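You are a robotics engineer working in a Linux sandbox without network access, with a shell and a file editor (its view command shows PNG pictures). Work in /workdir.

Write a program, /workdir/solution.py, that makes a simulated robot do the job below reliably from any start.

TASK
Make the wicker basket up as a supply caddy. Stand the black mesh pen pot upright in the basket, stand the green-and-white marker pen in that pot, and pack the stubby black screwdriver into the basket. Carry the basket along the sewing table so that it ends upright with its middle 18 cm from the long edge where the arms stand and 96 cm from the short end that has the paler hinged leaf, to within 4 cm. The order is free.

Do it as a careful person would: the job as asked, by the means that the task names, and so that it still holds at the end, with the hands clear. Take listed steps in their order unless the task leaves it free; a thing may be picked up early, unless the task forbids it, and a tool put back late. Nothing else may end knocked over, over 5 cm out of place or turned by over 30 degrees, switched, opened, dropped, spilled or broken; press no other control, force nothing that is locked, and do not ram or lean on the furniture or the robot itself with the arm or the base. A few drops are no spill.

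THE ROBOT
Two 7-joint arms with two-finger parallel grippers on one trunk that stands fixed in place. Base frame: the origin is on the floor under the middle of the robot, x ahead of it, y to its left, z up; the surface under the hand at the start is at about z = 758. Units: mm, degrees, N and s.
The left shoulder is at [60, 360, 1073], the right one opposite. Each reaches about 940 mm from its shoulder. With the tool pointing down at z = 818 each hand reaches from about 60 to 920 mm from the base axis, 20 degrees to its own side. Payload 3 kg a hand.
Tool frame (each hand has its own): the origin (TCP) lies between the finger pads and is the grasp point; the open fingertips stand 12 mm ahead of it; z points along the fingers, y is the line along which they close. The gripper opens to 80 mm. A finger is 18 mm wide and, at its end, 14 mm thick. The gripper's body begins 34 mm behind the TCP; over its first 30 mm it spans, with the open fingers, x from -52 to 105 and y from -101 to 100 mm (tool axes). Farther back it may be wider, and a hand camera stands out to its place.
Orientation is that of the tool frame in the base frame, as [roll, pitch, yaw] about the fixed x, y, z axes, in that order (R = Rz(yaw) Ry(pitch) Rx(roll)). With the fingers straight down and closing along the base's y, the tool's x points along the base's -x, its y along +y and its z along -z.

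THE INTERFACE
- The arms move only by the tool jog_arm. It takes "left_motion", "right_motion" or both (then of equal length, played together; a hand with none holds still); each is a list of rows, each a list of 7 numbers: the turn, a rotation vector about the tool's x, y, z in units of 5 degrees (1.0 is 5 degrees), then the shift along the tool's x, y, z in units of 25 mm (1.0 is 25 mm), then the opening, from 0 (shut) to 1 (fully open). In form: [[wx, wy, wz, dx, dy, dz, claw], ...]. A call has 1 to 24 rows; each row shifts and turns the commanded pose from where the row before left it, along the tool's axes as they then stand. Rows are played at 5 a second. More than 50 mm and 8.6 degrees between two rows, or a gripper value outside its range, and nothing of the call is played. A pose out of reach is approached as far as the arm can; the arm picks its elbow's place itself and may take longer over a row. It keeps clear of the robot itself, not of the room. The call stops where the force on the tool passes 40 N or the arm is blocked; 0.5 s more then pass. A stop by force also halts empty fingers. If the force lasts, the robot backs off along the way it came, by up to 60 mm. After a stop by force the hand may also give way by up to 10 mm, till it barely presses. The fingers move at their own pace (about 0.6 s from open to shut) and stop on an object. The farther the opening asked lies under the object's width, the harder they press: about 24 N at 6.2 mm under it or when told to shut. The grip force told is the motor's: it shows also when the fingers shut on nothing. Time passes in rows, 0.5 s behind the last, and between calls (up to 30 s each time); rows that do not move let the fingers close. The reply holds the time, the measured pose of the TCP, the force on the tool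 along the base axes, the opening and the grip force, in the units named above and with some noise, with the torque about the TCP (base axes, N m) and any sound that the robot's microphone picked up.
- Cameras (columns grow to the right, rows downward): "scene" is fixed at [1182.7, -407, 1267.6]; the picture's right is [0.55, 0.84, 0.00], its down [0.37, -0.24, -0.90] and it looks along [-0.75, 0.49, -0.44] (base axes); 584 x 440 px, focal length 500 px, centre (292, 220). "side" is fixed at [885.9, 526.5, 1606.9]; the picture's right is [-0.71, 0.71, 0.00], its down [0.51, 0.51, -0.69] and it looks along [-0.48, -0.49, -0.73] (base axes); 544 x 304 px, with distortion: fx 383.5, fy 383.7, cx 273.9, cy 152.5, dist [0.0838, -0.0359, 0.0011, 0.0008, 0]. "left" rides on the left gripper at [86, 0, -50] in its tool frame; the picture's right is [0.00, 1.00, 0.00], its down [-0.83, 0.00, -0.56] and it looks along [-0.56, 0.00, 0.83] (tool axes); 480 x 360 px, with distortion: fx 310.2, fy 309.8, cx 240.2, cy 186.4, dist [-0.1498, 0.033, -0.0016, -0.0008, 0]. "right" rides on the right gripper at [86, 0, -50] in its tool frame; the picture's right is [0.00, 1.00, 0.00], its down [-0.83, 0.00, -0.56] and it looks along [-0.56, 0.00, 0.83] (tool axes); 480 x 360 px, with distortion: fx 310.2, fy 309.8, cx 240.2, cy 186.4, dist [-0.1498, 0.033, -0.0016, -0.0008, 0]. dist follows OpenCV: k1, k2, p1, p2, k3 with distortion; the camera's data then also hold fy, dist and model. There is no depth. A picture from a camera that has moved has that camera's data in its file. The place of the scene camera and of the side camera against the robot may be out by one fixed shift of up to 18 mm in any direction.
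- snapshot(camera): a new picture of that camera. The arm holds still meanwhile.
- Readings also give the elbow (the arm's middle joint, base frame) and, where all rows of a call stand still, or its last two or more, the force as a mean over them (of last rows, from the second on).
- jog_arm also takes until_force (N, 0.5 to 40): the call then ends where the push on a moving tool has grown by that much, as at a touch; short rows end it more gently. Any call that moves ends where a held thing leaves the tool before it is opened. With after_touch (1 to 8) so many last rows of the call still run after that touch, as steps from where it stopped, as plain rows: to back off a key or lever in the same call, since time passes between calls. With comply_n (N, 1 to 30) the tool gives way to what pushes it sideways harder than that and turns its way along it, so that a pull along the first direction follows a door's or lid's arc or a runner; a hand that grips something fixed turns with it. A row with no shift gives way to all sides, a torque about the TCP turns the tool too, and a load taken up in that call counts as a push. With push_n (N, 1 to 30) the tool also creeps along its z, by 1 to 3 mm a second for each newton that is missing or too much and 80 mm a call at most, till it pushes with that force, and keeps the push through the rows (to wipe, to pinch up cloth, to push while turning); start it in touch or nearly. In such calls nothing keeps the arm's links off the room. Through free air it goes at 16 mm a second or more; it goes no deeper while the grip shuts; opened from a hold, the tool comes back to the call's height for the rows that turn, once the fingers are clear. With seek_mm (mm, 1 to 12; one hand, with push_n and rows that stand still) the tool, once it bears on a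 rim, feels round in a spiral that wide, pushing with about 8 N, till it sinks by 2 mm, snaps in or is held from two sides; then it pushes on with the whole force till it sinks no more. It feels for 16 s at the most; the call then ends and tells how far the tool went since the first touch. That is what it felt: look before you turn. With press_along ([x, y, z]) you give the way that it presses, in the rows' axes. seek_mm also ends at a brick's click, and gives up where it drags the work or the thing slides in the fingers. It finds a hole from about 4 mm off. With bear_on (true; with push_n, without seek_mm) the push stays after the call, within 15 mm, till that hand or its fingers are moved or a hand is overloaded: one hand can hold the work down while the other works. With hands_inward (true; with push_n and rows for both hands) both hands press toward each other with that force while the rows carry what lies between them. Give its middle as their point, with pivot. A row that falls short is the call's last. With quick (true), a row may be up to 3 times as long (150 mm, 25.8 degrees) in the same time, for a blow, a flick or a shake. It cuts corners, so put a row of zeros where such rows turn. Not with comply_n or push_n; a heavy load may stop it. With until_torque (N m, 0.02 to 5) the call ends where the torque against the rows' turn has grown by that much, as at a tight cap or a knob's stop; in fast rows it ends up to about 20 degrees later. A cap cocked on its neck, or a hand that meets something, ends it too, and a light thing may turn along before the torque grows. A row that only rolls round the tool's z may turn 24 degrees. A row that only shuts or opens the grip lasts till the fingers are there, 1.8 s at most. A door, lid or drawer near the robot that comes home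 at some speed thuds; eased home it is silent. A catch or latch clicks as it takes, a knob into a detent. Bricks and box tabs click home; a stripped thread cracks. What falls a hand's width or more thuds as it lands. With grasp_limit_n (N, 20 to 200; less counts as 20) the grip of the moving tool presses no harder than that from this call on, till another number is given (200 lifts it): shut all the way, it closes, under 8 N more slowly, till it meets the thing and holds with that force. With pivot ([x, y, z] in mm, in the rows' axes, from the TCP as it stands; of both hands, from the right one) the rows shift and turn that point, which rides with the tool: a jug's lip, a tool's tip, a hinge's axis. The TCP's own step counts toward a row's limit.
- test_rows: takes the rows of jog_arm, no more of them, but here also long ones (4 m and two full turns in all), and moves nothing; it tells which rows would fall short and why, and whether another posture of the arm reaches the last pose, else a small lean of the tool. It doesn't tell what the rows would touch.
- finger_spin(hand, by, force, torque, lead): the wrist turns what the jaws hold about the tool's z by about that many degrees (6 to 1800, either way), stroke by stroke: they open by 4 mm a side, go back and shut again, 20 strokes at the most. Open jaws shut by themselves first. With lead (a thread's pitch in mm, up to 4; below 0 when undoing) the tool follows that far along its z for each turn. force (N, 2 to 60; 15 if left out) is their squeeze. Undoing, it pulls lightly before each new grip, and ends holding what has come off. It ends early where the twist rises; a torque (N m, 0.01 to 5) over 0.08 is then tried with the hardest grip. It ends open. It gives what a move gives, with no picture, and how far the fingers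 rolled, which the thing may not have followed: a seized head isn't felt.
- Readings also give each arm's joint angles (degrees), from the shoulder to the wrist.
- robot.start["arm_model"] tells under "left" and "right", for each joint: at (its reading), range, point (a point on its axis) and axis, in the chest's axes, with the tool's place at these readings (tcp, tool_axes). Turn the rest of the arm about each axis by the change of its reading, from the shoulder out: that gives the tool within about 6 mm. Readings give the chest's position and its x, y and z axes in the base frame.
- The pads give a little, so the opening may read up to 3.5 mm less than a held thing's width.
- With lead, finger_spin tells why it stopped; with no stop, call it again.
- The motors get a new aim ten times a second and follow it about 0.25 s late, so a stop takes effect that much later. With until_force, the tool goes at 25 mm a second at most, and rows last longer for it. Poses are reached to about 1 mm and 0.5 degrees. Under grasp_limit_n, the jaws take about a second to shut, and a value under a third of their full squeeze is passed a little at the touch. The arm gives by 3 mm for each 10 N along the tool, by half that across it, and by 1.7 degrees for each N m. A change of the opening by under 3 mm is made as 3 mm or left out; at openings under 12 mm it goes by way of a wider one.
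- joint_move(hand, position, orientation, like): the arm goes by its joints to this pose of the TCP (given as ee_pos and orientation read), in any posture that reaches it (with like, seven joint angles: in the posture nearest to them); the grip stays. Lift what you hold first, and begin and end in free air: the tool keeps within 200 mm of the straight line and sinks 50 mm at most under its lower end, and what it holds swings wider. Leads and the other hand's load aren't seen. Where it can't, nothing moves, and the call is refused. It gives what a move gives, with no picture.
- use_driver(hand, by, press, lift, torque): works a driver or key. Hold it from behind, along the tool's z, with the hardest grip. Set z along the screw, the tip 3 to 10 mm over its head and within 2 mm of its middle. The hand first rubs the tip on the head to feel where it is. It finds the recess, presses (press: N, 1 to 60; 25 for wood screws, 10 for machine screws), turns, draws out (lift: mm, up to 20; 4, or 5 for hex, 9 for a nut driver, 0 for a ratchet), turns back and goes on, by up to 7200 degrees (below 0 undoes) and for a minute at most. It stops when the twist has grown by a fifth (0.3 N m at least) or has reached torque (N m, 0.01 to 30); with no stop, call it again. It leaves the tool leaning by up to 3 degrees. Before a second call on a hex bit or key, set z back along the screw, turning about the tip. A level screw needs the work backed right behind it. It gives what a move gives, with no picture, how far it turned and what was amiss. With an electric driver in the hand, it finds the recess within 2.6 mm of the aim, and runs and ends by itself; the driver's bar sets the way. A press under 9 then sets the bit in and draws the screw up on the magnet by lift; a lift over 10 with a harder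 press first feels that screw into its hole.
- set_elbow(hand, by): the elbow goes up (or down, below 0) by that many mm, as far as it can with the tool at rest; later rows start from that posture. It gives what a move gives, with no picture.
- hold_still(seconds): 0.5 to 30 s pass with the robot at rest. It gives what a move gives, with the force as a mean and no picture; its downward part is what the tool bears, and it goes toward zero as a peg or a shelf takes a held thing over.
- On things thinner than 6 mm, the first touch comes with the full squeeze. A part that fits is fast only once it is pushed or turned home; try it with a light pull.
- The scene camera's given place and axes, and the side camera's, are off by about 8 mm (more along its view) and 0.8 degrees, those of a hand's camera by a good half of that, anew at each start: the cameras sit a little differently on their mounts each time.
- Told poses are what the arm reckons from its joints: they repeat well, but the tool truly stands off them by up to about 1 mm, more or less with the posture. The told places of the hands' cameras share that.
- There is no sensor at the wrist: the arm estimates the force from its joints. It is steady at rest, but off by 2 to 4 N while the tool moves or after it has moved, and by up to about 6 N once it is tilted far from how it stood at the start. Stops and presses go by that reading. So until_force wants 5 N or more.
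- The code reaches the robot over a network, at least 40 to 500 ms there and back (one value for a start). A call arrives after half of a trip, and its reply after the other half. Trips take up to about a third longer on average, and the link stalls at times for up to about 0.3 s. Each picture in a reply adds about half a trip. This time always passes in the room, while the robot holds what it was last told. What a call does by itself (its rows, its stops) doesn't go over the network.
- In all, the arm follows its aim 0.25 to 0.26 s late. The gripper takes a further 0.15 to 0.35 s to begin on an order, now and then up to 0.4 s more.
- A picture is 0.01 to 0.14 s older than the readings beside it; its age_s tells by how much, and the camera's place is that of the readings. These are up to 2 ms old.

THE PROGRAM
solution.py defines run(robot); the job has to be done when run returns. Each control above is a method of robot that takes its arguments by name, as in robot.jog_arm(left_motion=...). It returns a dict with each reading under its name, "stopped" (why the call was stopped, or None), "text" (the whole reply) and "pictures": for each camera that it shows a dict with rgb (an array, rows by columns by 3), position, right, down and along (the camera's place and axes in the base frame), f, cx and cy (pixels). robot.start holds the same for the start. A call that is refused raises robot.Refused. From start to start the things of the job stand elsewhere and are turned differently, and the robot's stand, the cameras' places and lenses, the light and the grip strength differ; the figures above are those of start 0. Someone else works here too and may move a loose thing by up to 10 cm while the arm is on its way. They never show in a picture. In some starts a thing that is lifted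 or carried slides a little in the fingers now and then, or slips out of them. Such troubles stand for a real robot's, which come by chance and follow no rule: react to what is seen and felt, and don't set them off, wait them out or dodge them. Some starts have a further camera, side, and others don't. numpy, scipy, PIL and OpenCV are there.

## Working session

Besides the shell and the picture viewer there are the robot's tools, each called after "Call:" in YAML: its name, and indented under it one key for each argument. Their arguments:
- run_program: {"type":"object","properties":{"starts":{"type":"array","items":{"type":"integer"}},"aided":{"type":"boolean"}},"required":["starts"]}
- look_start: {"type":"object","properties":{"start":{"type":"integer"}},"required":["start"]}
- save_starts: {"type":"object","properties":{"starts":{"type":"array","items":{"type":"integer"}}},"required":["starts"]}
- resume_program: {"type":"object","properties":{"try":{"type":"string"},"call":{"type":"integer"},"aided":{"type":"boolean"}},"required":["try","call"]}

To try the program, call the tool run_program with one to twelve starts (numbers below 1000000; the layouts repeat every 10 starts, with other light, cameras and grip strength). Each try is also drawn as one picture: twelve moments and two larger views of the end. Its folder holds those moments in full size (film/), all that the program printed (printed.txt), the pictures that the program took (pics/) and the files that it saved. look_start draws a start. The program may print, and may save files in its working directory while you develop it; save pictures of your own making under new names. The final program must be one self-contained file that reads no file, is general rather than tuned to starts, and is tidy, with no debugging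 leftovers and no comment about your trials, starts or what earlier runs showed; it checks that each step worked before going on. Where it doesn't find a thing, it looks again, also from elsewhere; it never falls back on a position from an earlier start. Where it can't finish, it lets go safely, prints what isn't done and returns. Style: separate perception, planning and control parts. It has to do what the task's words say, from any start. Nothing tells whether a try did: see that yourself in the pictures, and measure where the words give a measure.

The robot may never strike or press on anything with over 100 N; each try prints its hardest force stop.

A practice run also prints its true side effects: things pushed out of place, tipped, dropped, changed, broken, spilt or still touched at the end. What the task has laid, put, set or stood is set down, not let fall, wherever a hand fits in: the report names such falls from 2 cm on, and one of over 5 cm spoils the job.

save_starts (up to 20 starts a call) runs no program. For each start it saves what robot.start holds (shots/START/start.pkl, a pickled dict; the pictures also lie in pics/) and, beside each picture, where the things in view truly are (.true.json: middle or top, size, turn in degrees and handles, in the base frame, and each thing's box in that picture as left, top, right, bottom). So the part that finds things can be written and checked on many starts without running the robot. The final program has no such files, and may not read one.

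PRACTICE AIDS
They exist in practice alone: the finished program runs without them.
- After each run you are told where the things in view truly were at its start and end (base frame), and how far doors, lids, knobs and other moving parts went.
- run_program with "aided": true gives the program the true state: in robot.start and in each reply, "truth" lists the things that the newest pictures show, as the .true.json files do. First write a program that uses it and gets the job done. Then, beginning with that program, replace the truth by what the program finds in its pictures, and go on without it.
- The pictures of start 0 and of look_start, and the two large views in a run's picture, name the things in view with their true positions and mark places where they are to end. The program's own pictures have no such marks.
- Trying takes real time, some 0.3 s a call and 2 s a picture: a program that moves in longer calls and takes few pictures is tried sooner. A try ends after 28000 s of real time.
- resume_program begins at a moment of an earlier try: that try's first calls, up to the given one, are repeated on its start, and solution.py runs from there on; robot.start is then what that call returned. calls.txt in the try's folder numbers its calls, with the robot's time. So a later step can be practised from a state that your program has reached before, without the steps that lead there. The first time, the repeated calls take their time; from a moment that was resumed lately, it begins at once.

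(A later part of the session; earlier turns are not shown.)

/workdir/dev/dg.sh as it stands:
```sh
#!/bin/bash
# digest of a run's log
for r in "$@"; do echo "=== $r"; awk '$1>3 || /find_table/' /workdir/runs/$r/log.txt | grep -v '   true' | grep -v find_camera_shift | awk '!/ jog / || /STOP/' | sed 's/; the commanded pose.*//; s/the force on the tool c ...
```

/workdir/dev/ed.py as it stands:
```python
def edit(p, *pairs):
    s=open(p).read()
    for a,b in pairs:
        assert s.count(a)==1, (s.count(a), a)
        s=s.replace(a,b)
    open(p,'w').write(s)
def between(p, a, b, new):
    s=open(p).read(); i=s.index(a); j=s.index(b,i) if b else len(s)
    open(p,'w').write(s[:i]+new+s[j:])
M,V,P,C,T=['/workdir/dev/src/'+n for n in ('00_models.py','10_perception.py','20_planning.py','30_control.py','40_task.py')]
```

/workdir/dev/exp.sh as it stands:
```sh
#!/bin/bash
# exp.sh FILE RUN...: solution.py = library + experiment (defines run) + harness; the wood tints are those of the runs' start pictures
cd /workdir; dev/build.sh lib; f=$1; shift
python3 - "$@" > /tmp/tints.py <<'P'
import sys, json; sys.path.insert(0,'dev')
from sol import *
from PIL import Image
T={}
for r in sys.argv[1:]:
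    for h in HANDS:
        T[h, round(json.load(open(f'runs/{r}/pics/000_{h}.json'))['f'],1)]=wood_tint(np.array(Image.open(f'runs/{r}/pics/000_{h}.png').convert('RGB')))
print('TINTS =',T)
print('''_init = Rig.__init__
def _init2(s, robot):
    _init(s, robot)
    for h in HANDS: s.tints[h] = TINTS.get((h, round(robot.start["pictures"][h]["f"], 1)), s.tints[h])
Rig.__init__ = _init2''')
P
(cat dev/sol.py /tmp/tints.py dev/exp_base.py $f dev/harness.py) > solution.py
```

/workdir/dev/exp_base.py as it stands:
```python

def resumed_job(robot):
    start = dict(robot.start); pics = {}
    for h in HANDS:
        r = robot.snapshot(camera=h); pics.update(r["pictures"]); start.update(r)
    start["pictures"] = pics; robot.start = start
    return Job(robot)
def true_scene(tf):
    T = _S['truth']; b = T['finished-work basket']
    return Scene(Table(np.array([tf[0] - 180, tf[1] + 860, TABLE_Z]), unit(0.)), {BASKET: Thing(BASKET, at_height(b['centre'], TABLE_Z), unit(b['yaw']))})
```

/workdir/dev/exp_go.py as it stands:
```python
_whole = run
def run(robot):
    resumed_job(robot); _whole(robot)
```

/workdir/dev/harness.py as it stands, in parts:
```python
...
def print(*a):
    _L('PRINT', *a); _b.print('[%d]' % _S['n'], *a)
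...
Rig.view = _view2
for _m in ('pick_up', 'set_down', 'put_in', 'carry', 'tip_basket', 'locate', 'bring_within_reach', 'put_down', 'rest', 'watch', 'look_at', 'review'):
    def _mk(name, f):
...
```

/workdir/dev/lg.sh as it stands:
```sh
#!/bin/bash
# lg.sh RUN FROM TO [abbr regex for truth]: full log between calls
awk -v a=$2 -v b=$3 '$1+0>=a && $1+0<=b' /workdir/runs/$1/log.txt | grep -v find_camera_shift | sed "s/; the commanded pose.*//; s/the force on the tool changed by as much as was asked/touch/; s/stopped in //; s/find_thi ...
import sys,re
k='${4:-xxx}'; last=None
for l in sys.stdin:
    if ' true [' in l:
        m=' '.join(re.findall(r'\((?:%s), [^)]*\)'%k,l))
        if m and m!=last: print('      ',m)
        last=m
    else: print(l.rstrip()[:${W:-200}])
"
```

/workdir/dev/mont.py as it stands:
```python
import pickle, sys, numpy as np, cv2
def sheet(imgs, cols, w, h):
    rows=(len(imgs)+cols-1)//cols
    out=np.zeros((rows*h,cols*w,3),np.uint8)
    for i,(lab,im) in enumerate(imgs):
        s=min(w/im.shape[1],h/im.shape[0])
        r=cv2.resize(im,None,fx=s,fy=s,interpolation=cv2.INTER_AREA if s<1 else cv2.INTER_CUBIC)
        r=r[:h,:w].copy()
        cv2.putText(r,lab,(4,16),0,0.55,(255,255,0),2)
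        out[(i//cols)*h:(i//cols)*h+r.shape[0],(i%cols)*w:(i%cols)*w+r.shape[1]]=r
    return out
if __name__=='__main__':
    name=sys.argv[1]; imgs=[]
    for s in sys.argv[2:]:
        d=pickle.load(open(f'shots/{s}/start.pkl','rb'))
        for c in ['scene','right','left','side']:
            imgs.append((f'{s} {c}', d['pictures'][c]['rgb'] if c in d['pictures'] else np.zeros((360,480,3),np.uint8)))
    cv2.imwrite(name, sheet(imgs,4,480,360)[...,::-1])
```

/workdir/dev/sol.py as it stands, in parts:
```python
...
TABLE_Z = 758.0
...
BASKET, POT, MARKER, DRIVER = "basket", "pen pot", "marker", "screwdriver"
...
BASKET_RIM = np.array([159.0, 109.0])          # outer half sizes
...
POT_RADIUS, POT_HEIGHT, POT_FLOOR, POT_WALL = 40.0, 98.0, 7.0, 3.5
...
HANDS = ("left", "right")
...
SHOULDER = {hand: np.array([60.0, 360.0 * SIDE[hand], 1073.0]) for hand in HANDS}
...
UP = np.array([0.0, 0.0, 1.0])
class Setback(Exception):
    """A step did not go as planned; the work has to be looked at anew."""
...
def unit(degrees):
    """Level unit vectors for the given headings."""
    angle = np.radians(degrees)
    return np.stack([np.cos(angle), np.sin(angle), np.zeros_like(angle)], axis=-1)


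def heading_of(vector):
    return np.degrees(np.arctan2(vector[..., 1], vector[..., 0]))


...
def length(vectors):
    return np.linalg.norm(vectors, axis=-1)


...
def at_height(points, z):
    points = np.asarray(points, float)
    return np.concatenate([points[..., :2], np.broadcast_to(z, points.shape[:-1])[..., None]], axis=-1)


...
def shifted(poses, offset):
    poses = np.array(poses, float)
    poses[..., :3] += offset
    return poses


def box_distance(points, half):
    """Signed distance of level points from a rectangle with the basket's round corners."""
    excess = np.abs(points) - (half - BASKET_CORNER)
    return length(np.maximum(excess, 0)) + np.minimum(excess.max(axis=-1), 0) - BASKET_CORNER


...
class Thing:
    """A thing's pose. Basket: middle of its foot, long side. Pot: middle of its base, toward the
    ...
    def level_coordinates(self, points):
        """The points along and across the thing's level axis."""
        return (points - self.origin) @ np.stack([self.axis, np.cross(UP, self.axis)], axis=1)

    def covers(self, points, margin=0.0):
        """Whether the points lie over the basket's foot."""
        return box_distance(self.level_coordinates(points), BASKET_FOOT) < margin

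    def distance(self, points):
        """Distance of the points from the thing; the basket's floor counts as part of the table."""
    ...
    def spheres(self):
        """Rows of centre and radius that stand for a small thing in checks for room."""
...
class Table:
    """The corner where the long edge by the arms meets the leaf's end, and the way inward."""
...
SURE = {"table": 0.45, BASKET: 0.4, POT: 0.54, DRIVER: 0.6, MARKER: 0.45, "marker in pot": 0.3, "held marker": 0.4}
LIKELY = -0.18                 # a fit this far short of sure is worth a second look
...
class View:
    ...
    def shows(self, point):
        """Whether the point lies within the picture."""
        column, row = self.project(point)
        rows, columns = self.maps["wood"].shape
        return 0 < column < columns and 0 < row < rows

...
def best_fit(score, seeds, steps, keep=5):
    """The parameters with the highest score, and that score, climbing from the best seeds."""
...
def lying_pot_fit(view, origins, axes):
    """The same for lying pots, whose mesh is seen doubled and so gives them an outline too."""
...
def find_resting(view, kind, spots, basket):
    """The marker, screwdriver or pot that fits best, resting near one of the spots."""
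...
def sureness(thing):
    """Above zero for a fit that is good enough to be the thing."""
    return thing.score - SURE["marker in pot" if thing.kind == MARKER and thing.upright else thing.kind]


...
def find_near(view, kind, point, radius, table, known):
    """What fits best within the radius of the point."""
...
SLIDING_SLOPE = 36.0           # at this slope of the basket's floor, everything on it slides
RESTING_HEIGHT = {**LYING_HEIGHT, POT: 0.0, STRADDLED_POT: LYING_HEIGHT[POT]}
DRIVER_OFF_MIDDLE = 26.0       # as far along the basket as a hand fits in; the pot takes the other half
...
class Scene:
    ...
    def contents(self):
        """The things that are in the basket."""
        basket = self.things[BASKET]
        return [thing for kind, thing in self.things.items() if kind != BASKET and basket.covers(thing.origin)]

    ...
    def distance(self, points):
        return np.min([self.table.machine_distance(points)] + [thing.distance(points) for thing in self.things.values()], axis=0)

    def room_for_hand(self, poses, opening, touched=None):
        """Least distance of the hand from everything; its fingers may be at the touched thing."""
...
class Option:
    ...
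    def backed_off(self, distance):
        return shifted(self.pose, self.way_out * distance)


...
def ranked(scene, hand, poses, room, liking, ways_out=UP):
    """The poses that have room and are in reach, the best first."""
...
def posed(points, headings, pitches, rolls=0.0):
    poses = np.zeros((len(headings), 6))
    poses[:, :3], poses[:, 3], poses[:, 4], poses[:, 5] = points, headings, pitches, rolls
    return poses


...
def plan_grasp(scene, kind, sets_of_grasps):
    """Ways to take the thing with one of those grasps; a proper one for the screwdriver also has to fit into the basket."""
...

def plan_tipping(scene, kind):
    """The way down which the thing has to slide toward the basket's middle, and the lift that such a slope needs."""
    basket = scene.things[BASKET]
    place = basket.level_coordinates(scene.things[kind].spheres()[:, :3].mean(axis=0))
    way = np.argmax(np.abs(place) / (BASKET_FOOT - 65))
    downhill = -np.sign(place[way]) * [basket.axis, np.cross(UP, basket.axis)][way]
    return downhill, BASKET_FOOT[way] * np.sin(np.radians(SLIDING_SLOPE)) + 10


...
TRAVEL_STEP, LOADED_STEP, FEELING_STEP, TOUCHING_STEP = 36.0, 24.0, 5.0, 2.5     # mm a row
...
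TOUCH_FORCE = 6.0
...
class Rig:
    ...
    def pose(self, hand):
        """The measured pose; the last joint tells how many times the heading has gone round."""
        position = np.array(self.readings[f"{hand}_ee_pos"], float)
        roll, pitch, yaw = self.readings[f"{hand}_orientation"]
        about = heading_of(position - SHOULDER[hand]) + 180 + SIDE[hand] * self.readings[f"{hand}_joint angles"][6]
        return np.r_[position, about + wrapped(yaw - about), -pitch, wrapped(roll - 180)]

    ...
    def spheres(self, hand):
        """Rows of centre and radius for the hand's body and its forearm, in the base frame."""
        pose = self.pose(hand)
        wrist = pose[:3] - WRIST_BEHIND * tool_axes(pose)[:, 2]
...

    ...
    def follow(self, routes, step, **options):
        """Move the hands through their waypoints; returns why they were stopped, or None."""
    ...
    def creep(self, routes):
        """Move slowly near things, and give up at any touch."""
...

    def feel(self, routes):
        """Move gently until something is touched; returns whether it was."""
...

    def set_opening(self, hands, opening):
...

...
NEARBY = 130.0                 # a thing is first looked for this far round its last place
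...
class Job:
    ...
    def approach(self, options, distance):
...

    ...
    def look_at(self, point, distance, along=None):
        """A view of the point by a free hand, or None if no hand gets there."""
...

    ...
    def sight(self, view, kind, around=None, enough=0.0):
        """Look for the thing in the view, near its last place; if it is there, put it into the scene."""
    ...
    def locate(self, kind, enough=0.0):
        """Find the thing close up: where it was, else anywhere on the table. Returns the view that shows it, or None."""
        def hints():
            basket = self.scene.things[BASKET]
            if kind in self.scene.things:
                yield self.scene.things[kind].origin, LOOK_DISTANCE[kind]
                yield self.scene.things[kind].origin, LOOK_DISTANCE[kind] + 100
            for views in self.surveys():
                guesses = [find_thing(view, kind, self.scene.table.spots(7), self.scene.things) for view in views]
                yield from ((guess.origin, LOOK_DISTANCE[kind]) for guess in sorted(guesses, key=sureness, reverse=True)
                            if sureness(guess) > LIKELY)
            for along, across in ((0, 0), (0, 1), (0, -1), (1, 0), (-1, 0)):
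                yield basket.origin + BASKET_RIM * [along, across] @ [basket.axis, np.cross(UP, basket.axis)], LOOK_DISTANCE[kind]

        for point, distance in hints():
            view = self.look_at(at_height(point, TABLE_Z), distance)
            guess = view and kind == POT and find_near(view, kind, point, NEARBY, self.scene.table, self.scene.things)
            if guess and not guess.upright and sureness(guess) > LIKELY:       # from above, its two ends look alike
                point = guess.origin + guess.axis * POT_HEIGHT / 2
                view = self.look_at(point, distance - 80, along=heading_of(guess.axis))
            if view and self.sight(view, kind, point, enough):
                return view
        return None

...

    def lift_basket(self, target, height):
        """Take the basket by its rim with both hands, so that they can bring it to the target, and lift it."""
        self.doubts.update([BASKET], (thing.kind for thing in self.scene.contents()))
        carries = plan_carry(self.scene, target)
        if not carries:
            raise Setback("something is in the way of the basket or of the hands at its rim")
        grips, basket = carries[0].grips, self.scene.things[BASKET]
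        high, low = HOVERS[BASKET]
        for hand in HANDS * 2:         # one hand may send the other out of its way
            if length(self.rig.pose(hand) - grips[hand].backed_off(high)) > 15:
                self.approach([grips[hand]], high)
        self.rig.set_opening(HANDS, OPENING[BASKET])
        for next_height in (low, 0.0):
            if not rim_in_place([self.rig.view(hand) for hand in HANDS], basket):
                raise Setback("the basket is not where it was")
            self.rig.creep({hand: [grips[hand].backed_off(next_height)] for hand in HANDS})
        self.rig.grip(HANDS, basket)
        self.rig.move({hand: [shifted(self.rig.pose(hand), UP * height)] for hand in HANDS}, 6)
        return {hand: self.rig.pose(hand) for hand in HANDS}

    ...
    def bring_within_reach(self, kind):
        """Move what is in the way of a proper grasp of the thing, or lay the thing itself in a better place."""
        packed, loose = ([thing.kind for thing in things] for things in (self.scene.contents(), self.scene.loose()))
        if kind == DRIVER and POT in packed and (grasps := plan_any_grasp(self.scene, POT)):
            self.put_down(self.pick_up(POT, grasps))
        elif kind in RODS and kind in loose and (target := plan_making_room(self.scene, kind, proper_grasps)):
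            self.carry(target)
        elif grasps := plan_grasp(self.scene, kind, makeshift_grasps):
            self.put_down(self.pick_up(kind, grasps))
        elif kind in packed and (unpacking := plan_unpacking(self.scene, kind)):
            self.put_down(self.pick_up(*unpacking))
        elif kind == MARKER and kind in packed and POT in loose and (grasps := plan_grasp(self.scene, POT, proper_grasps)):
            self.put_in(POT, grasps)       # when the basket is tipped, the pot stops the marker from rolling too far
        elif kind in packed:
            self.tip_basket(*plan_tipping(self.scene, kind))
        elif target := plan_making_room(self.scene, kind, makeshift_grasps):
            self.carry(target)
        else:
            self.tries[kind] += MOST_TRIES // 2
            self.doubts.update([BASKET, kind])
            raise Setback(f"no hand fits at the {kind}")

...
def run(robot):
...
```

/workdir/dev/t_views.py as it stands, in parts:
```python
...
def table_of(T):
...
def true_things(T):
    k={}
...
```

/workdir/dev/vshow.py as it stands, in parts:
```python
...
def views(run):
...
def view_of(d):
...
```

```bash
cd /workdir; W=160 dev/dg.sh 037_start64 | awk '$1>=112 && $1<=200' | grep -v 'rest ' | head -70; dev/lg.sh 037_start64 120 127 'pen|bas|scr' | cut -c1-220
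```

```text
113 234.8 >> pick_up pen pot 
117 240.0 v27 pen pot score 0.88 at [692.6 449.1 807. ] hd 0 el 90 ERR [-0.4 0.1 0. ] 0 (tilt 0) 0.2s
119 243.8 v28 pen pot score 0.81 at [692.6 449.6 807. ] hd 0 el 90 ERR [-0.4 0.6 0. ] 0 (tilt 0) 0.1s
125 256.0 jog left 14 [623.0, 254.9, 971.3] [-180.0, 0.1, 150.1] F [-0.8, 0.8, -0.5] o 0.0 q7 -19.6 STOP row 14 (left hand): the held thing left the tool
125 256.0 SOUND heard thud
125 256.0 PRINT Setback: the pen pot has left the left hand.
126 257.3 >> review
126 257.3 >> locate basket
126 257.3 >> look_at [602.8 166.5 758. ] 
129 260.4 v29 basket score 0.87 at [601. 170. 758.] hd 88 el 0 ERR [1. 1.] -1 (tilt 0) 0.2s
129 260.4 v29 pen pot score 0.54 at [655.7 163.1 806. ] hd -87 el 0 ERR [ 0.7 6.1 -6. ] 0 (tilt 82) 1.1s
129 260.4 >> locate pen pot
129 260.4 >> look_at [603. 226. 758.] 
132 263.9 v30 pen pot score 0.58 at [656.6 157.5 806. ] hd -89 el 0 ERR [ 1.6 0.5 -6. ] 0 (tilt 82) 1.2s
132 263.9 >> look_at [656.6 157.5 806. ] 
135 268.4 v31 pen pot score 0.66 at [654.6 150. 806. ] hd -89 el 0 ERR [-0.4 -7. -6. ] 0 (tilt 82) 1.3s
135 268.4 >> bring_within_reach pen pot
135 268.4 >> tip_basket [-1. 0. 0.] 
142 279.2 rim_in_place True 0.1s
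145 284.6 rim_in_place True 0.1s
153 308.0 jog left 24 uf [607.1, 322.2, 849.0] [-171.6, -0.1, 178.4] F [0.2, -4.3, -3.2] o 7.7 q7 -6.4 STOP row 24 (left hand): touch
153 308.0 jog right 24 uf [595.2, 15.7, 847.9] [171.6, 0.2, 178.5] F [0.8, 5.4, -3.1] o 7.7 q7 35.6 STOP row 24 (left hand): touch
154 309.9 jog left 7 uf [607.3, 322.1, 840.5] [-171.0, -0.1, 178.3] F [-1.9, -2.9, 1.7] o 7.9 q7 -7.4 STOP row 6 (left hand): touch
155 311.7 jog right 6 uf [595.9, 16.7, 839.6] [171.8, 0.3, 178.6] F [0.2, 4.7, -0.3] o 7.7 q7 35.7 STOP row 5 (right hand): touch
158 316.7 >> review
158 316.7 >> locate basket
158 316.7 >> look_at [601.2 169.4 758. ] 
162 324.0 v36 basket score 0.86 at [600.2 170.2 758. ] hd 88 el 0 ERR [-0.8 1.2] -1 (tilt 0) 0.2s
162 324.0 v36 pen pot score 0.54 at [565.9 262. 806. ] hd 179 el 0 ERR [1.9 3. 1. ] 0 (tilt 90) 1.0s
162 324.0 >> locate pen pot
162 324.0 >> look_at [653.4 198.9 758. ] 
165 327.8 v37 pen pot score 0.47 at [565.9 262.5 806. ] hd 179 el 0 ERR [1.9 3.5 1. ] 0 (tilt 90) 1.0s
165 327.8 >> look_at [565.9 262.5 806. ] 
168 331.6 v38 pen pot score 0.35 at [586.5 278.3 806. ] hd -35 el 0 ERR [22.5 19.3 1. ] 0 (tilt 90) 0.9s
168 331.6 >> look_at [653.4 198.9 758. ] 
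171 335.9 v39 pen pot score 0.45 at [562.1 263.2 806. ] hd 175 el 0 ERR [-1.9 4.2 1. ] 0 (tilt 90) 0.9s
171 335.9 >> look_at [562.1 263.2 806. ] 
174 340.3 v40 pen pot score 0.32 at [581.2 255.1 806. ] hd -11 el 0 ERR [17.2 -3.9 1. ] 0 (tilt 90) 0.8s
177 344.5 v41 pen pot score 0.44 at [559.5 249.3 806. ] hd 5 el 0 ERR [-4.5 -9.7 1. ] 0 (tilt 90) 1.2s
177 344.5 v42 pen pot score 0.39 at [ 812.2 -365.9 798. ] hd 10 el 0 ERR [ 248.2 -624.9 -7. ] 0 (tilt 90) 1.2s
177 344.5 >> look_at [510.7 245. 758. ] 
180 351.1 v43 pen pot score 0.60 at [563.2 259.4 806. ] hd -2 el 0 ERR [-0.8 0.4 1. ] 0 (tilt 90) 0.9s
180 351.1 >> look_at [563.2 259.4 806. ] 
183 354.6 v44 pen pot score 0.36 at [586.1 264.5 806. ] hd 3 el 0 ERR [22.1 5.5 1. ] 0 (tilt 90) 0.9s
183 354.6 >> look_at [ 764. -374.4 758. ] 
186 360.4 v45 pen pot score 0.34 at [ 797. -373.9 807. ] hd 0 el 90 ERR [ 233. -632.9 2. ] 0 (tilt 90) 1.1s
186 360.4 v45 pen pot score 0.34 at [ 797. -373.9 807. ] hd 0 el 90 ERR [ 233. -632.9 2. ] 0 (tilt 90) 1.2s
189 366.8 v46 pen pot score 0.56 at [560.7 261.9 806. ] hd -1 el 0 ERR [-3.3 2.9 1. ] 0 (tilt 90) 2.0s
189 366.8 v47 pen pot score 0.32 at [ 787. -368.9 807. ] hd 0 el 90 ERR [ 223. -627.9 2. ] 0 (tilt 90) 0.7s
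189 366.8 >> look_at [511.7 263. 758. ] 
192 372.4 v48 pen pot score 0.60 at [562.7 258.9 806. ] hd -2 el 0 ERR [-1.3 -0.1 1. ] 0 (tilt 90) 0.9s
192 372.4 >> look_at [562.7 258.9 806. ] 
195 375.8 v49 pen pot score 0.33 at [588.7 259.9 806. ] hd 180 el 0 ERR [24.7 0.9 1. ] 0 (tilt 90) 0.8s
198 382.0 v50 pen pot score 0.15 at [729.9 480.5 798. ] hd 109 el 0 ERR [165.9 221.5 -7. ] 0 (tilt 90) 0.8s
198 382.0 v51 pen pot score 0.36 at [ 788.5 -383.4 807. ] hd 0 el 90 ERR [ 224.5 -642.4 2. ] 0 (tilt 90) 1.2s
198 382.0 >> look_at [600.2 170.2 758. ] 
120 247.1 jog left 11 uf [693.3, 487.2, 838.7] [179.6, 0.0, -179.8] F [-1.5, 0.3, 0.7] o 39.8 q7 -17.1
       (bas, [600. 169. 808.], -91.0, 0) (pen, [693. 449. 807.], -60.0, 0) (scr, [592. 144. 782.], -2.0, 166)
121 248.7 jog left 1 [693.2, 487.1, 838.9] [179.9, 0.0, -179.8] F [-1.2, 0.0, 1.9] o 5.3 q7 -17.3
       (bas, [600. 169. 808.], -91.0, 0) (pen, [693. 450. 807.], -60.0, 0) (scr, [592. 144. 782.], -2.0, 166)
122 250.4 jog left 5 uf [692.0, 488.3, 862.3] [-180.0, 0.0, -179.8] F [0.2, 0.3, -1.7] o 5.0 q7 -17.1
       (bas, [600. 169. 808.], -91.0, 0) (pen, [692. 451. 831.], -60.0, 1) (scr, [592. 144. 782.], -2.0, 166)
123 252.0 jog left 4 [692.5, 487.5, 948.4] [179.9, 0.1, 179.7] F [-0.2, 0.0, -2.0] o 5.0 q7 -15.9
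       (bas, [600. 169. 808.], -91.0, 0) (pen, [692. 450. 917.], -60.0, 1) (scr, [592. 144. 782.], -2.0, 166)
125 256.0 jog left 14 [623.0, 254.9, 971.3] [-180.0, 0.1, 150.1] F [-0.8, 0.8, -0.5] o 0.0 q7 -19.6 STOP row 14 (left hand): the held thing left the tool
       (bas, [600. 169. 808.], -91.0, 0) (pen, [617. 171. 826.], -105.0, 54) (scr, [592. 144. 782.], -2.0, 166)
125 256.0 SOUND heard thud
125 256.0 PRINT Setback: the pen pot has left the left hand.
126 257.3 jog left 1 [623.0, 255.1, 971.3] [-180.0, 0.1, 150.2] F [-0.7, 0.8, -0.4] o 30.0 q7 -19.6
       (bas, [600. 169. 808.], -91.0, 0) (pen, [655. 157. 812.], -175.0, 82) (scr, [593. 144. 784.], -2.0, 161)
126 257.3 >> review
126 257.3 >> locate basket
126 257.3 >> look_at [602.8 166.5 758. ]
```

View /workdir/runs/037_start64/film.png

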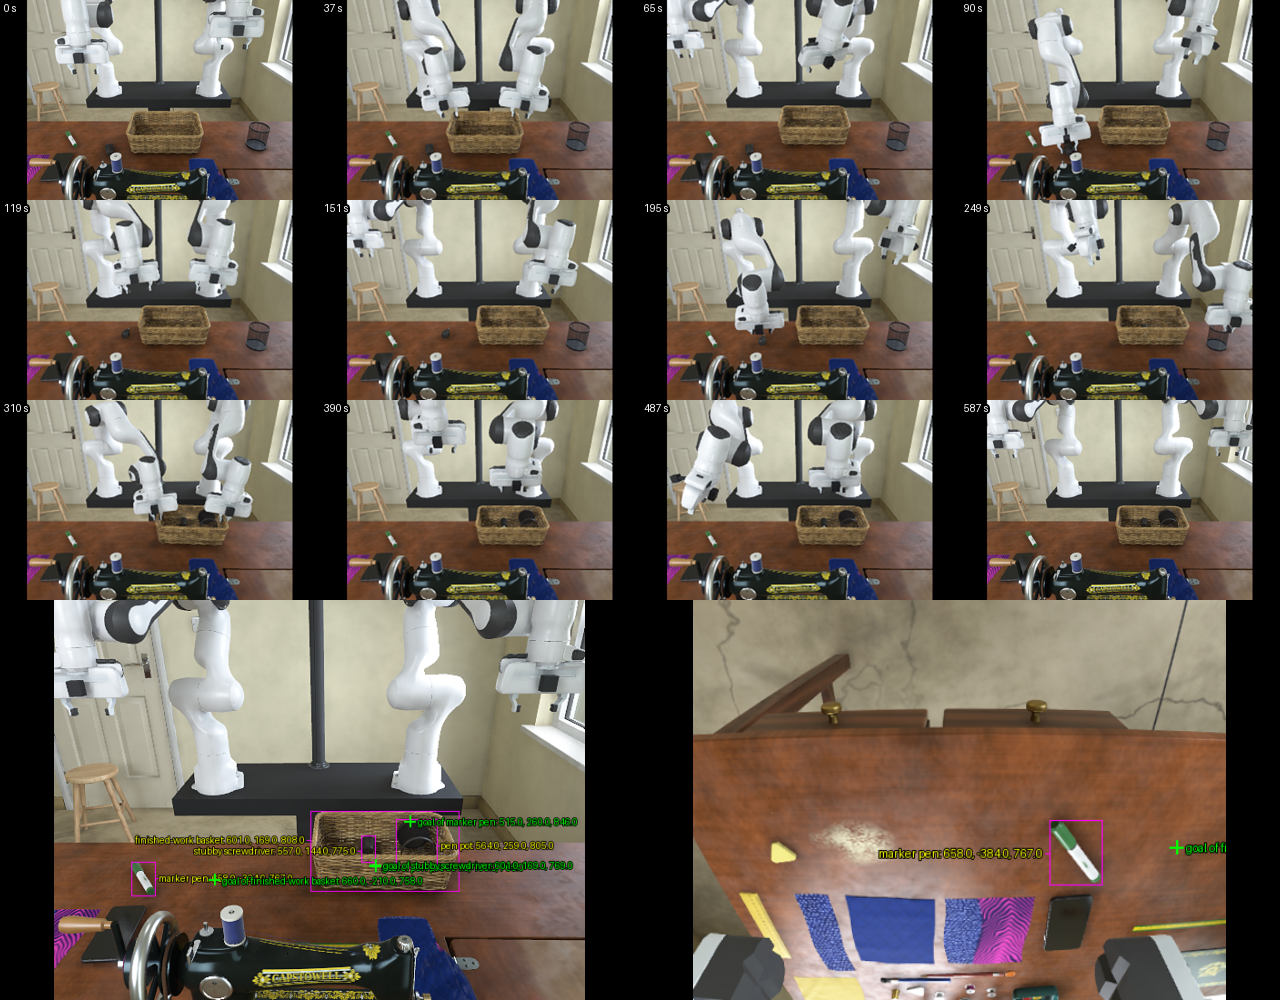

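```bash
cd /workdir; cat > /tmp/p.py <<'EOF'
import sys,glob,time; sys.path.insert(0,'/workdir/dev')
from vshow import *
from t_views import *
import sol, pickle
from multiprocessing import Pool
def one(run):
    out=[]; n=0
    for d in views(run):
        T=d['truth']
        if 'finished-work basket' not in T or 'table front' not in T or 'pen pot' not in T or any(l[0] in (POT,BASKET) for l in d['loads'].values()): continue
        if d['caller'] not in ('look_at','pick_up','undisturbed'): continue
        k=true_things(T); b=k[BASKET]; p=T['pen pot']; c=np.array(p['centre']); inb=bool(b.covers(c)); lying=p['tilt']>45
        v,_=view_of(d)
        if not v.shows(c if inb else b.origin): continue
        n+=1
        if not (inb and lying) and n%3: continue
        spots=table_of(T).spots(6); spots=spots[b.covers(spots)]
        sol.SURE[POT]=-9; st=find_resting(v,POT,spots,b)
        f=sol.pot_fit
        sol.SURE[POT]=9
        s0=sol.sureness; sol.sureness=lambda t: -1 if t.upright else t.score
        ly=find_resting(v,POT,spots,b); sol.sureness=s0
        out.append((run[5:],d['id'],d['caller'],'none' if not inb else 'lying' if lying else 'up',st.score,ly.score,length((ly.origin+ly.axis*49-c)[:2]),length((st.origin-c)[:2])))
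    return out
if __name__=='__main__':
    runs=[r[:-10] for r in sorted(glob.glob('runs/01[6-9]_*/views.pkl')+glob.glob('runs/03[1-7]_*/views.pkl'))]
    R=sum(Pool(2).map(one,runs,1),[]); pickle.dump(R,open('/tmp/p.pkl','wb'))
    for c in ('none','up'):
        r=[x for x in R if x[3]==c]; print(c,len(r),'standing',np.percentile([x[4] for x in r],[0,2,10,50,98,100]).round(2).tolist(),'lying',np.percentile([x[5] for x in r],[50,90,98,100]).round(2).tolist())
    for x in R:
        if x[3]=='lying' or (x[3]=='up' and x[4]<0.54 and x[5]>0.3) or (x[3]=='none' and x[5]>0.33): print(*x[:4],'st %.2f ly %.2f err %.0f / %.0f'%x[4:])
EOF
timeout 570 python3 /tmp/p.py
```

```text
none 55 standing [0.0, 0.0, 0.0, 0.18, 0.36, 0.39] lying [0.17, 0.27, 0.31, 0.33]
up 92 standing [0.26, 0.32, 0.62, 0.75, 0.87, 0.88] lying [0.42, 0.52, 0.58, 0.66]
017_start27 21 look_at up st 0.26 ly 0.32 err 57 / 15
018_start31 10 look_at lying st 0.40 ly 0.75 err 2 / 16
018_start31 16 look_at lying st 0.41 ly 0.63 err 4 / 11
018_start31 22 look_at lying st 0.32 ly 0.63 err 3 / 17
018_start31 23 look_at lying st 0.29 ly 0.68 err 2 / 32
018_start31 24 look_at lying st 0.32 ly 0.79 err 1 / 69
018_start39 13 look_at lying st 0.44 ly 0.63 err 4 / 34
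018_start39 14 pick_up lying st 0.32 ly 0.73 err 2 / 87
018_start39 15 pick_up lying st 0.30 ly 0.76 err 2 / 81
037_start62 23 look_at up st 0.45 ly 0.34 err 38 / 3
037_start64 29 look_at lying st 0.33 ly 0.54 err 6 / 66
037_start64 30 look_at lying st 0.26 ly 0.58 err 1 / 23
037_start64 31 look_at lying st 0.35 ly 0.66 err 7 / 4
037_start64 36 look_at lying st 0.23 ly 0.69 err 3 / 9
037_start64 37 look_at lying st 0.28 ly 0.75 err 3 / 52
037_start64 38 look_at lying st 0.25 ly 0.32 err 1 / 69
037_start64 39 look_at lying st 0.27 ly 0.60 err 3 / 58
037_start64 40 look_at lying st 0.23 ly 0.31 err 18 / 14
037_start64 43 look_at lying st 0.28 ly 0.60 err 1 / 25
037_start64 44 look_at lying st 0.27 ly 0.36 err 23 / 103
037_start64 48 look_at lying st 0.29 ly 0.60 err 2 / 24
037_start64 49 look_at lying st 0.25 ly 0.34 err 30 / 107
037_start64 52 look_at lying st 0.24 ly 0.66 err 2 / 36
037_start64 53 look_at lying st 0.25 ly 0.33 err 31 / 72
037_start64 54 look_at lying st 0.25 ly 0.51 err 1 / 65
037_start64 55 look_at lying st 0.24 ly 0.34 err 30 / 10
037_start64 56 look_at lying st 0.29 ly 0.70 err 4 / 144
037_start64 57 look_at lying st 0.24 ly 0.36 err 18 / 73
037_start64 58 look_at lying st 0.28 ly 0.68 err 3 / 137
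037_start64 59 look_at lying st 0.27 ly 0.38 err 21 / 67
037_start64 61 look_at lying st 0.31 ly 0.63 err 2 / 67
037_start64 64 look_at lying st 0.27 ly 0.60 err 1 / 51
037_start64 65 look_at lying st 0.24 ly 0.37 err 23 / 72
037_start64 69 look_at lying st 0.32 ly 0.59 err 1 / 25
037_start64 70 look_at lying st 0.26 ly 0.34 err 23 / 16
037_start64 74 look_at lying st 0.23 ly 0.62 err 4 / 134
037_start64 75 look_at lying st 0.29 ly 0.31 err 4 / 72
037_start64 76 look_at lying st 0.28 ly 0.52 err 0 / 65
037_start64 77 look_at lying st 0.25 ly 0.33 err 17 / 69
037_start64 78 look_at lying st 0.47 ly 0.64 err 2 / 59
037_start64 79 look_at lying st 0.25 ly 0.71 err 3 / 8
037_start64 80 look_at lying st 0.26 ly 0.32 err 4 / 104
037_start64 81 look_at lying st 0.24 ly 0.42 err 2 / 85
037_start64 83 look_at lying st 0.25 ly 0.68 err 3 / 10
037_start64 85 look_at lying st 0.24 ly 0.66 err 2 / 138
037_start64 87 look_at lying st 0.26 ly 0.67 err 3 / 138
037_start64 89 look_at lying st 0.24 ly 0.66 err 3 / 11
037_start64 91 look_at lying st 0.25 ly 0.69 err 3 / 14
037_start64 93 look_at lying st 0.24 ly 0.68 err 3 / 12
037_start64 95 look_at lying st 0.20 ly 0.66 err 3 / 11
037_start64 97 look_at lying st 0.26 ly 0.68 err 3 / 26
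037_start64 99 look_at lying st 0.22 ly 0.66 err 3 / 45
037_start64 101 look_at lying st 0.24 ly 0.67 err 2 / 135
037_start64 103 look_at lying st 0.22 ly 0.67 err 3 / 13
037_start64 105 look_at lying st 0.22 ly 0.67 err 2 / 98
037_start64 107 look_at lying st 0.23 ly 0.68 err 2 / 17
037_start64 109 look_at lying st 0.22 ly 0.64 err 3 / 13
037_start67 24 look_at up st 0.41 ly 0.36 err 55 / 1
```

```bash
cd /workdir; cat > /tmp/q.py <<'EOF'
import sys; sys.path.insert(0,'/workdir/dev')
from vshow import *
from t_views import *
out=[]
for d in views('runs/037_start64'):
    if d['id'] in (30,31,36,37,38,39,43,44):
        v,_=view_of(d); T=d['truth']; k=true_things(T); b=k[BASKET]; c=np.array(T['pen pot']['centre'])
        res=[]
        for h in ((-89,91) if d['id']<33 else (179,-1)):
            o=c-unit(float(h))*49
            p,q=best_fit(lambda P:lying_pot_fit(v,at_height(P,806.),unit(P[:,2])),np.array([[o[0],o[1],h]]),[4,4,5]); res.append((h,round(q,2),(p[:2]+unit(p[2])[:2]*49-c[:2])))
        f=find_near(v,POT,c,130,table_of(T),k); print(d['id'],res,'near %.2f'%f.score,heading_of(f.axis).round())
        im=d['picture']['rgb'].copy(); out.append((f"v{d['id']}",im[...,::-1]))
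cv2.imwrite('/workdir/dev/m.png',sheet(out,4,480,360))
EOF
python3 /tmp/q.py
```

```text
30 [(-89, 0.58, array([1. , 0.5])), (91, 0.52, array([ 0.9, -0. ]))] near 0.58 -89.0
31 [(-89, 0.66, array([-0., -7.])), (91, 0.29, array([  0.5, -13.5]))] near 0.66 -89.0
36 [(179, 0.51, array([-1.3,  1.2])), (-1, 0.69, array([-2.1,  2.4]))] near 0.69 -2.0
37 [(179, 0.46, array([-3.3,  3.2])), (-1, 0.75, array([-2.5,  1.4]))] near 0.75 -2.0
38 [(179, 0.31, array([2.5, 0.5])), (-1, 0.32, array([ 0.5, -0.5]))] near 0.31 91.0
39 [(179, 0.44, array([-3.8, -0.3])), (-1, 0.6, array([-2.5,  1.5]))] near 0.60 -1.0
43 [(179, 0.55, array([3. , 1.9])), (-1, 0.6, array([-1. ,  0.4]))] near 0.60 -2.0
44 [(179, 0.29, array([3. , 1.4])), (-1, 0.31, array([ 0.5, -1. ]))] near 0.35 2.0
```

View /workdir/dev/m.png

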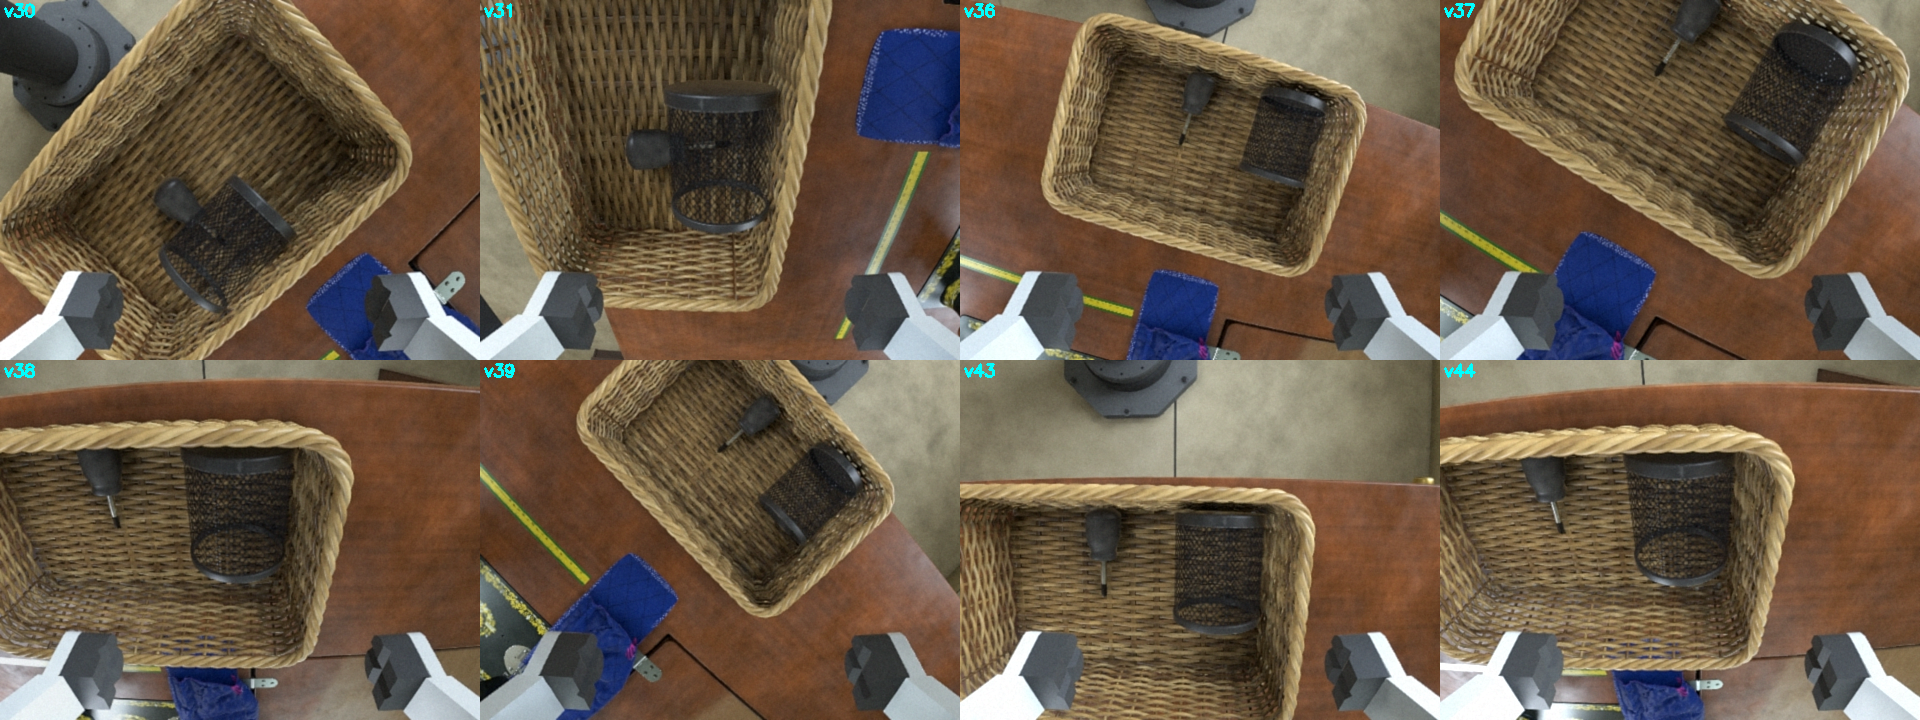

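```bash
cd /workdir/dev; cat > /tmp/e.py <<'EOF'
from ed import *
edit(P,
('''RESTING_HEIGHT = {''','''ROLLING_OPENING, ROLLING_STROKE = 12.0, 70.0   # a pot that is rolled under the fingertips goes half as far as they do
RESTING_HEIGHT = {'''),
('''def plan_tipping(scene, kind):''','''def plan_rolling(scene):
    """Ways to put the fingertips on a pot that lies in the basket, and the stroke that rolls it off the walls."""
    pot, basket = scene.things[POT], scene.things[BASKET]
    top = pot.origin + pot.axis * POT_HEIGHT / 2 + UP * POT_RADIUS
    ways = unit(heading_of(pot.axis) + np.arange(0, 360, 15.0))
    needed = unit(heading_of(pot.axis) + np.arange(0, 360, 90.0)) * [[40], [60], [40], [60]]    # for its ends and for fingers
    outside = box_distance(basket.level_coordinates(top + ways[:, None] * ROLLING_STROKE / 2 + needed), BASKET_RIM)
    way = ways[np.argmin(outside.max(axis=-1) + 6 * np.abs(ways @ pot.axis))]
    poses = posed(top - 12 * way + 12 * UP, heading_of(pot.axis) + np.arange(-180, 721, 180), 0.0)
    room = scene.room_for_hand(poses, ROLLING_OPENING, touched=POT)
    options = [option for hand in HANDS for option in ranked(scene, hand, poses, room, -0.02 * length(top - SHOULDER[hand]))]
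    return options, way * ROLLING_STROKE


def plan_tipping(scene, kind):'''))
edit(T,
('''            view = self.look_at(at_height(point, TABLE_Z), distance)
            guess = view and kind == POT and find_near(view, kind, point, NEARBY, self.scene.table, self.scene.things)
            if guess and not guess.upright and sureness(guess) > LIKELY:       # from above, its two ends look alike
                point = guess.origin + guess.axis * POT_HEIGHT / 2
                view = self.look_at(point, distance - 80, along=heading_of(guess.axis))
            if view and self.sight(view, kind, point, enough):
                return view
''','''            above, aslant = self.look_at(at_height(point, TABLE_Z), distance), None
            guess = above and kind == POT and find_near(above, kind, point, NEARBY, self.scene.table, self.scene.things)
            if guess and not guess.upright and sureness(guess) > LIKELY:       # from above, its two ends look alike
                point = guess.origin + guess.axis * POT_HEIGHT / 2
                aslant = self.look_at(point, distance - 80, along=heading_of(guess.axis))
            for view in (aslant, above):
                if view and self.sight(view, kind, point, enough):
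                    return view
'''),
('''    def lift_basket(self''','''    def roll_pot(self, options, stroke):
        """Roll the lying pot along under the fingertips."""
        self.doubts.update([BASKET], (thing.kind for thing in self.scene.contents()))
        option = self.approach(options, 60)
        hand = option.hand
        self.rig.set_opening([hand], ROLLING_OPENING)
        if not self.rig.feel({hand: [option.backed_off(-10)]}):
            raise Setback("the pen pot is not where it was")
        self.rig.follow({hand: [shifted(self.rig.pose(hand), stroke)]}, FEELING_STEP, push_n=TOUCH_FORCE)
        self.rig.creep({hand: [shifted(self.rig.pose(hand), UP * 45)]})

    def lift_basket(self'''),
('''        elif kind == MARKER and kind in packed and POT in loose''','''        elif kind == POT and kind in packed:
            self.roll_pot(*plan_rolling(self.scene))
        elif kind == MARKER and kind in packed and POT in loose'''),
)
EOF
PYTHONPATH=. python3 /tmp/e.py; cd ..; sed -i "s/'tip_basket', 'locate'/'tip_basket', 'roll_pot', 'locate'/" dev/harness.py; dev/exp.sh dev/exp_go.py 037_start64; cat > /tmp/r.py <<'EOF'
import sys; sys.path.insert(0,'/workdir/dev')
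from sol import *
from multiprocessing import Pool
np.set_printoptions(precision=1,suppress=True)
tab=Table(np.array([480,750,758.]),unit(0.)); b=Thing(BASKET,np.array([647,167,758.]),unit(88.))
def mk(al,ac,yaw): return Thing(POT,b.origin+al*b.axis+ac*np.cross(UP,b.axis)+UP*48-49*unit(88.+yaw),unit(88.+yaw))
def one(a):
    p=mk(*a); s=p.spheres()
    if (b.distance(s[:,:3])-s[:,3]).min()<-3 or not b.covers(s[:,:3],5).all(): return ' '
    for n in range(4):
        sc=Scene(tab,{BASKET:b,POT:p})
        if plan_grasp(sc,POT,makeshift_grasps): return str(n)
        o,st=plan_rolling(sc)
        if not o: return 'x'
        p=replace(p,origin=p.origin+st/2)
    return '.'
if __name__=='__main__':
    P=Pool(2)
    for yaw in (0,20,45,70,90):
        print('yaw',yaw)
        for ac in range(-54,55,9): print('  %3d'%ac,''.join(P.map(one,[(al,ac,yaw) for al in range(0,111,10)])))
EOF
python3 /tmp/r.py | paste - - - - - - - - - - - - - - | tr '\t' '\n' | pr -5 -t -w 120 -l 14
```

```text
yaw 0			yaw 20			yaw 45			yaw 70			yaw 90
  -54			  -54			  -54			  -54			  -54
  -45 1111111111	  -45			  -45			  -45			  -45
  -36 1111111111	  -36 111111111		  -36			  -36			  -36 0000000011
  -27 1111111111	  -27 111111111		  -27 000000000		  -27 0000000001	  -27 00000000111
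  -18 0000000000	  -18 000000000		  -18 000000000		  -18 0000000000	  -18 00000000111
   -9 0000000000	   -9 000000000		   -9 000000000		   -9 0000000000	   -9 00000000111
    0 0000000000	    0 000000000		    0 000000000		    0 0000000000	    0 00000000111
    9 0000000000	    9 000000000		    9 000000000		    9 0000000000	    9 00000000111
   18 0000000000	   18 000000000		   18 000000000		   18 0000000000	   18 00000000111
   27 1111111111	   27 000000000		   27 000000000		   27 0000000000	   27 00000000111
   36 1111111111	   36 000000000		   36			   36			   36 0000000011
   45 1111111111	   45			   45			   45			   45
   54			   54			   54			   54			   54
```

Call:
resume_program:
  try: "037_start64"
  call: 126
  aided: true

```text
start 64: the program ran to its end; ended at 772 s after 262 calls; force stops 0; side effects: pen pot tipped; picture: runs/038_start64/film.png
truly, at the start (base frame, mm): pen pot middle [693.0, 449.0, 807.0], turned -60.0 degrees; basket top [660.0, 50.0, 766.0], turned -90.0 degrees; marker pen middle [658.0, -384.0, 767.0], turned -142.0 degrees; stubby screwdriver middle [766.0, -176.0, 774.0], turned 19.0 degrees; finished-work basket middle [660.0, 50.0, 808.0], turned -90.0 degrees; table front top [660.0, -110.0, 758.0], turned -90.0 degrees; mobile phone middle [835.0, -365.0, 762.0], turned -86.0 degrees; hand crank middle [1050.0, -248.0, 956.0], turned to -0.0 degrees (shut 0.0, open 360.0)
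truly, at the end (base frame, mm): pen pot middle [688.0, -169.0, 812.0], turned -149.0 degrees; basket top [652.0, -203.0, 774.0], turned -91.0 degrees; marker pen middle [658.0, -384.0, 767.0], turned -142.0 degrees; stubby screwdriver middle [660.0, -236.0, 786.0], turned -12.0 degrees; finished-work basket middle [652.0, -201.0, 816.0], turned -91.0 degrees; table front top [660.0, -110.0, 758.0], turned -90.0 degrees
truly, parts that move: hand crank turns from 0 (shut) to 360 (open) degrees: -0 at the start, -0 to -0 on the way, -0 at the end; foot pressure screw turns from -180 (shut) to 180 (open) degrees: 0 at the start, 0 to 0 on the way, 0 at the end; thread take-up lever slides from -35 (shut) to 12 (open) mm: -0 at the start, -0 to -0 on the way, -0 at the end; winder spindle turns from 0 (shut) to 360 (open) degrees: 0 at the start, 0 to 0 on the way, 0 at the end; needle bar slides from -3 (shut) to 29 (open) mm: 7.7 at the start, 7.7 to 7.7 on the way, 7.7 at the end; stitch length lever turns from 30 (shut) to -28 (open) degrees: 22 at the start, 22 to 22 on the way, 22 at the end; thread tension dial turns from -120 (shut) to 120 (open) degrees: 0 at the start, 0 to 0 on the way, 0 at the end; presser foot slides from 0 (shut) to 10 (open) mm: 1 at the start, 1 to 1 on the way, 1 at the end
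[69] Setback: the screwdriver is nowhere to be seen.
[69] Setback: no pose that has room is within reach.
[214] Setback: the pen pot has been moved.
[225] Setback: the pen pot has left the left hand.
[262] Not done: pack the screwdriver into the basket.
[262] Not done: stand the pen pot in the basket.
[262] Not done: stand the marker in the pot.
```

Call:
resume_program:
  try: "037_start64"
  call: 158
  aided: true

```text
start 64: the program ran to its end; ended at 671 s after 181 calls; force stops 0; side effects: none; picture: runs/039_start64/film.png
truly, at the start (base frame, mm): pen pot middle [693.0, 449.0, 807.0], turned -60.0 degrees; basket top [660.0, 50.0, 766.0], turned -90.0 degrees; marker pen middle [658.0, -384.0, 767.0], turned -142.0 degrees; stubby screwdriver middle [766.0, -176.0, 774.0], turned 19.0 degrees; finished-work basket middle [660.0, 50.0, 808.0], turned -90.0 degrees; table front top [660.0, -110.0, 758.0], turned -90.0 degrees; mobile phone middle [835.0, -365.0, 762.0], turned -86.0 degrees; hand crank middle [1050.0, -248.0, 956.0], turned to -0.0 degrees (shut 0.0, open 360.0)
truly, at the end (base frame, mm): pen pot middle [635.0, -177.0, 815.0], turned -13.0 degrees; basket top [651.0, -210.0, 766.0], turned -90.0 degrees; marker pen middle [624.0, -164.0, 836.0], turned -57.0 degrees; stubby screwdriver middle [607.0, -249.0, 775.0], turned 18.0 degrees; finished-work basket middle [651.0, -210.0, 808.0], turned -90.0 degrees; table front top [660.0, -110.0, 758.0], turned -90.0 degrees
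truly, parts that move: hand crank turns from 0 (shut) to 360 (open) degrees: -0 at the start, -0 to -0 on the way, -0 at the end; thread take-up lever slides from -35 (shut) to 12 (open) mm: -0 at the start, -0 to -0 on the way, -0 at the end; foot pressure screw turns from -180 (shut) to 180 (open) degrees: 0 at the start, 0 to 0 on the way, 0 at the end; needle bar slides from -3 (shut) to 29 (open) mm: 7.7 at the start, 7.7 to 7.7 on the way, 7.7 at the end; thread tension dial turns from -120 (shut) to 120 (open) degrees: 0 at the start, 0 to 0 on the way, 0 at the end; presser foot slides from 0 (shut) to 10 (open) mm: 1 at the start, 1 to 1 on the way, 1 at the end; hand wheel turns from 0 (shut) to 360 (open) degrees: -0 at the start, -0 to -0 on the way, -0 at the end; winder spindle turns from 0 (shut) to 360 (open) degrees: 0 at the start, 0 to 0 on the way, 0 at the end
[181] Done: the caddy is made up and stands at its place.
```

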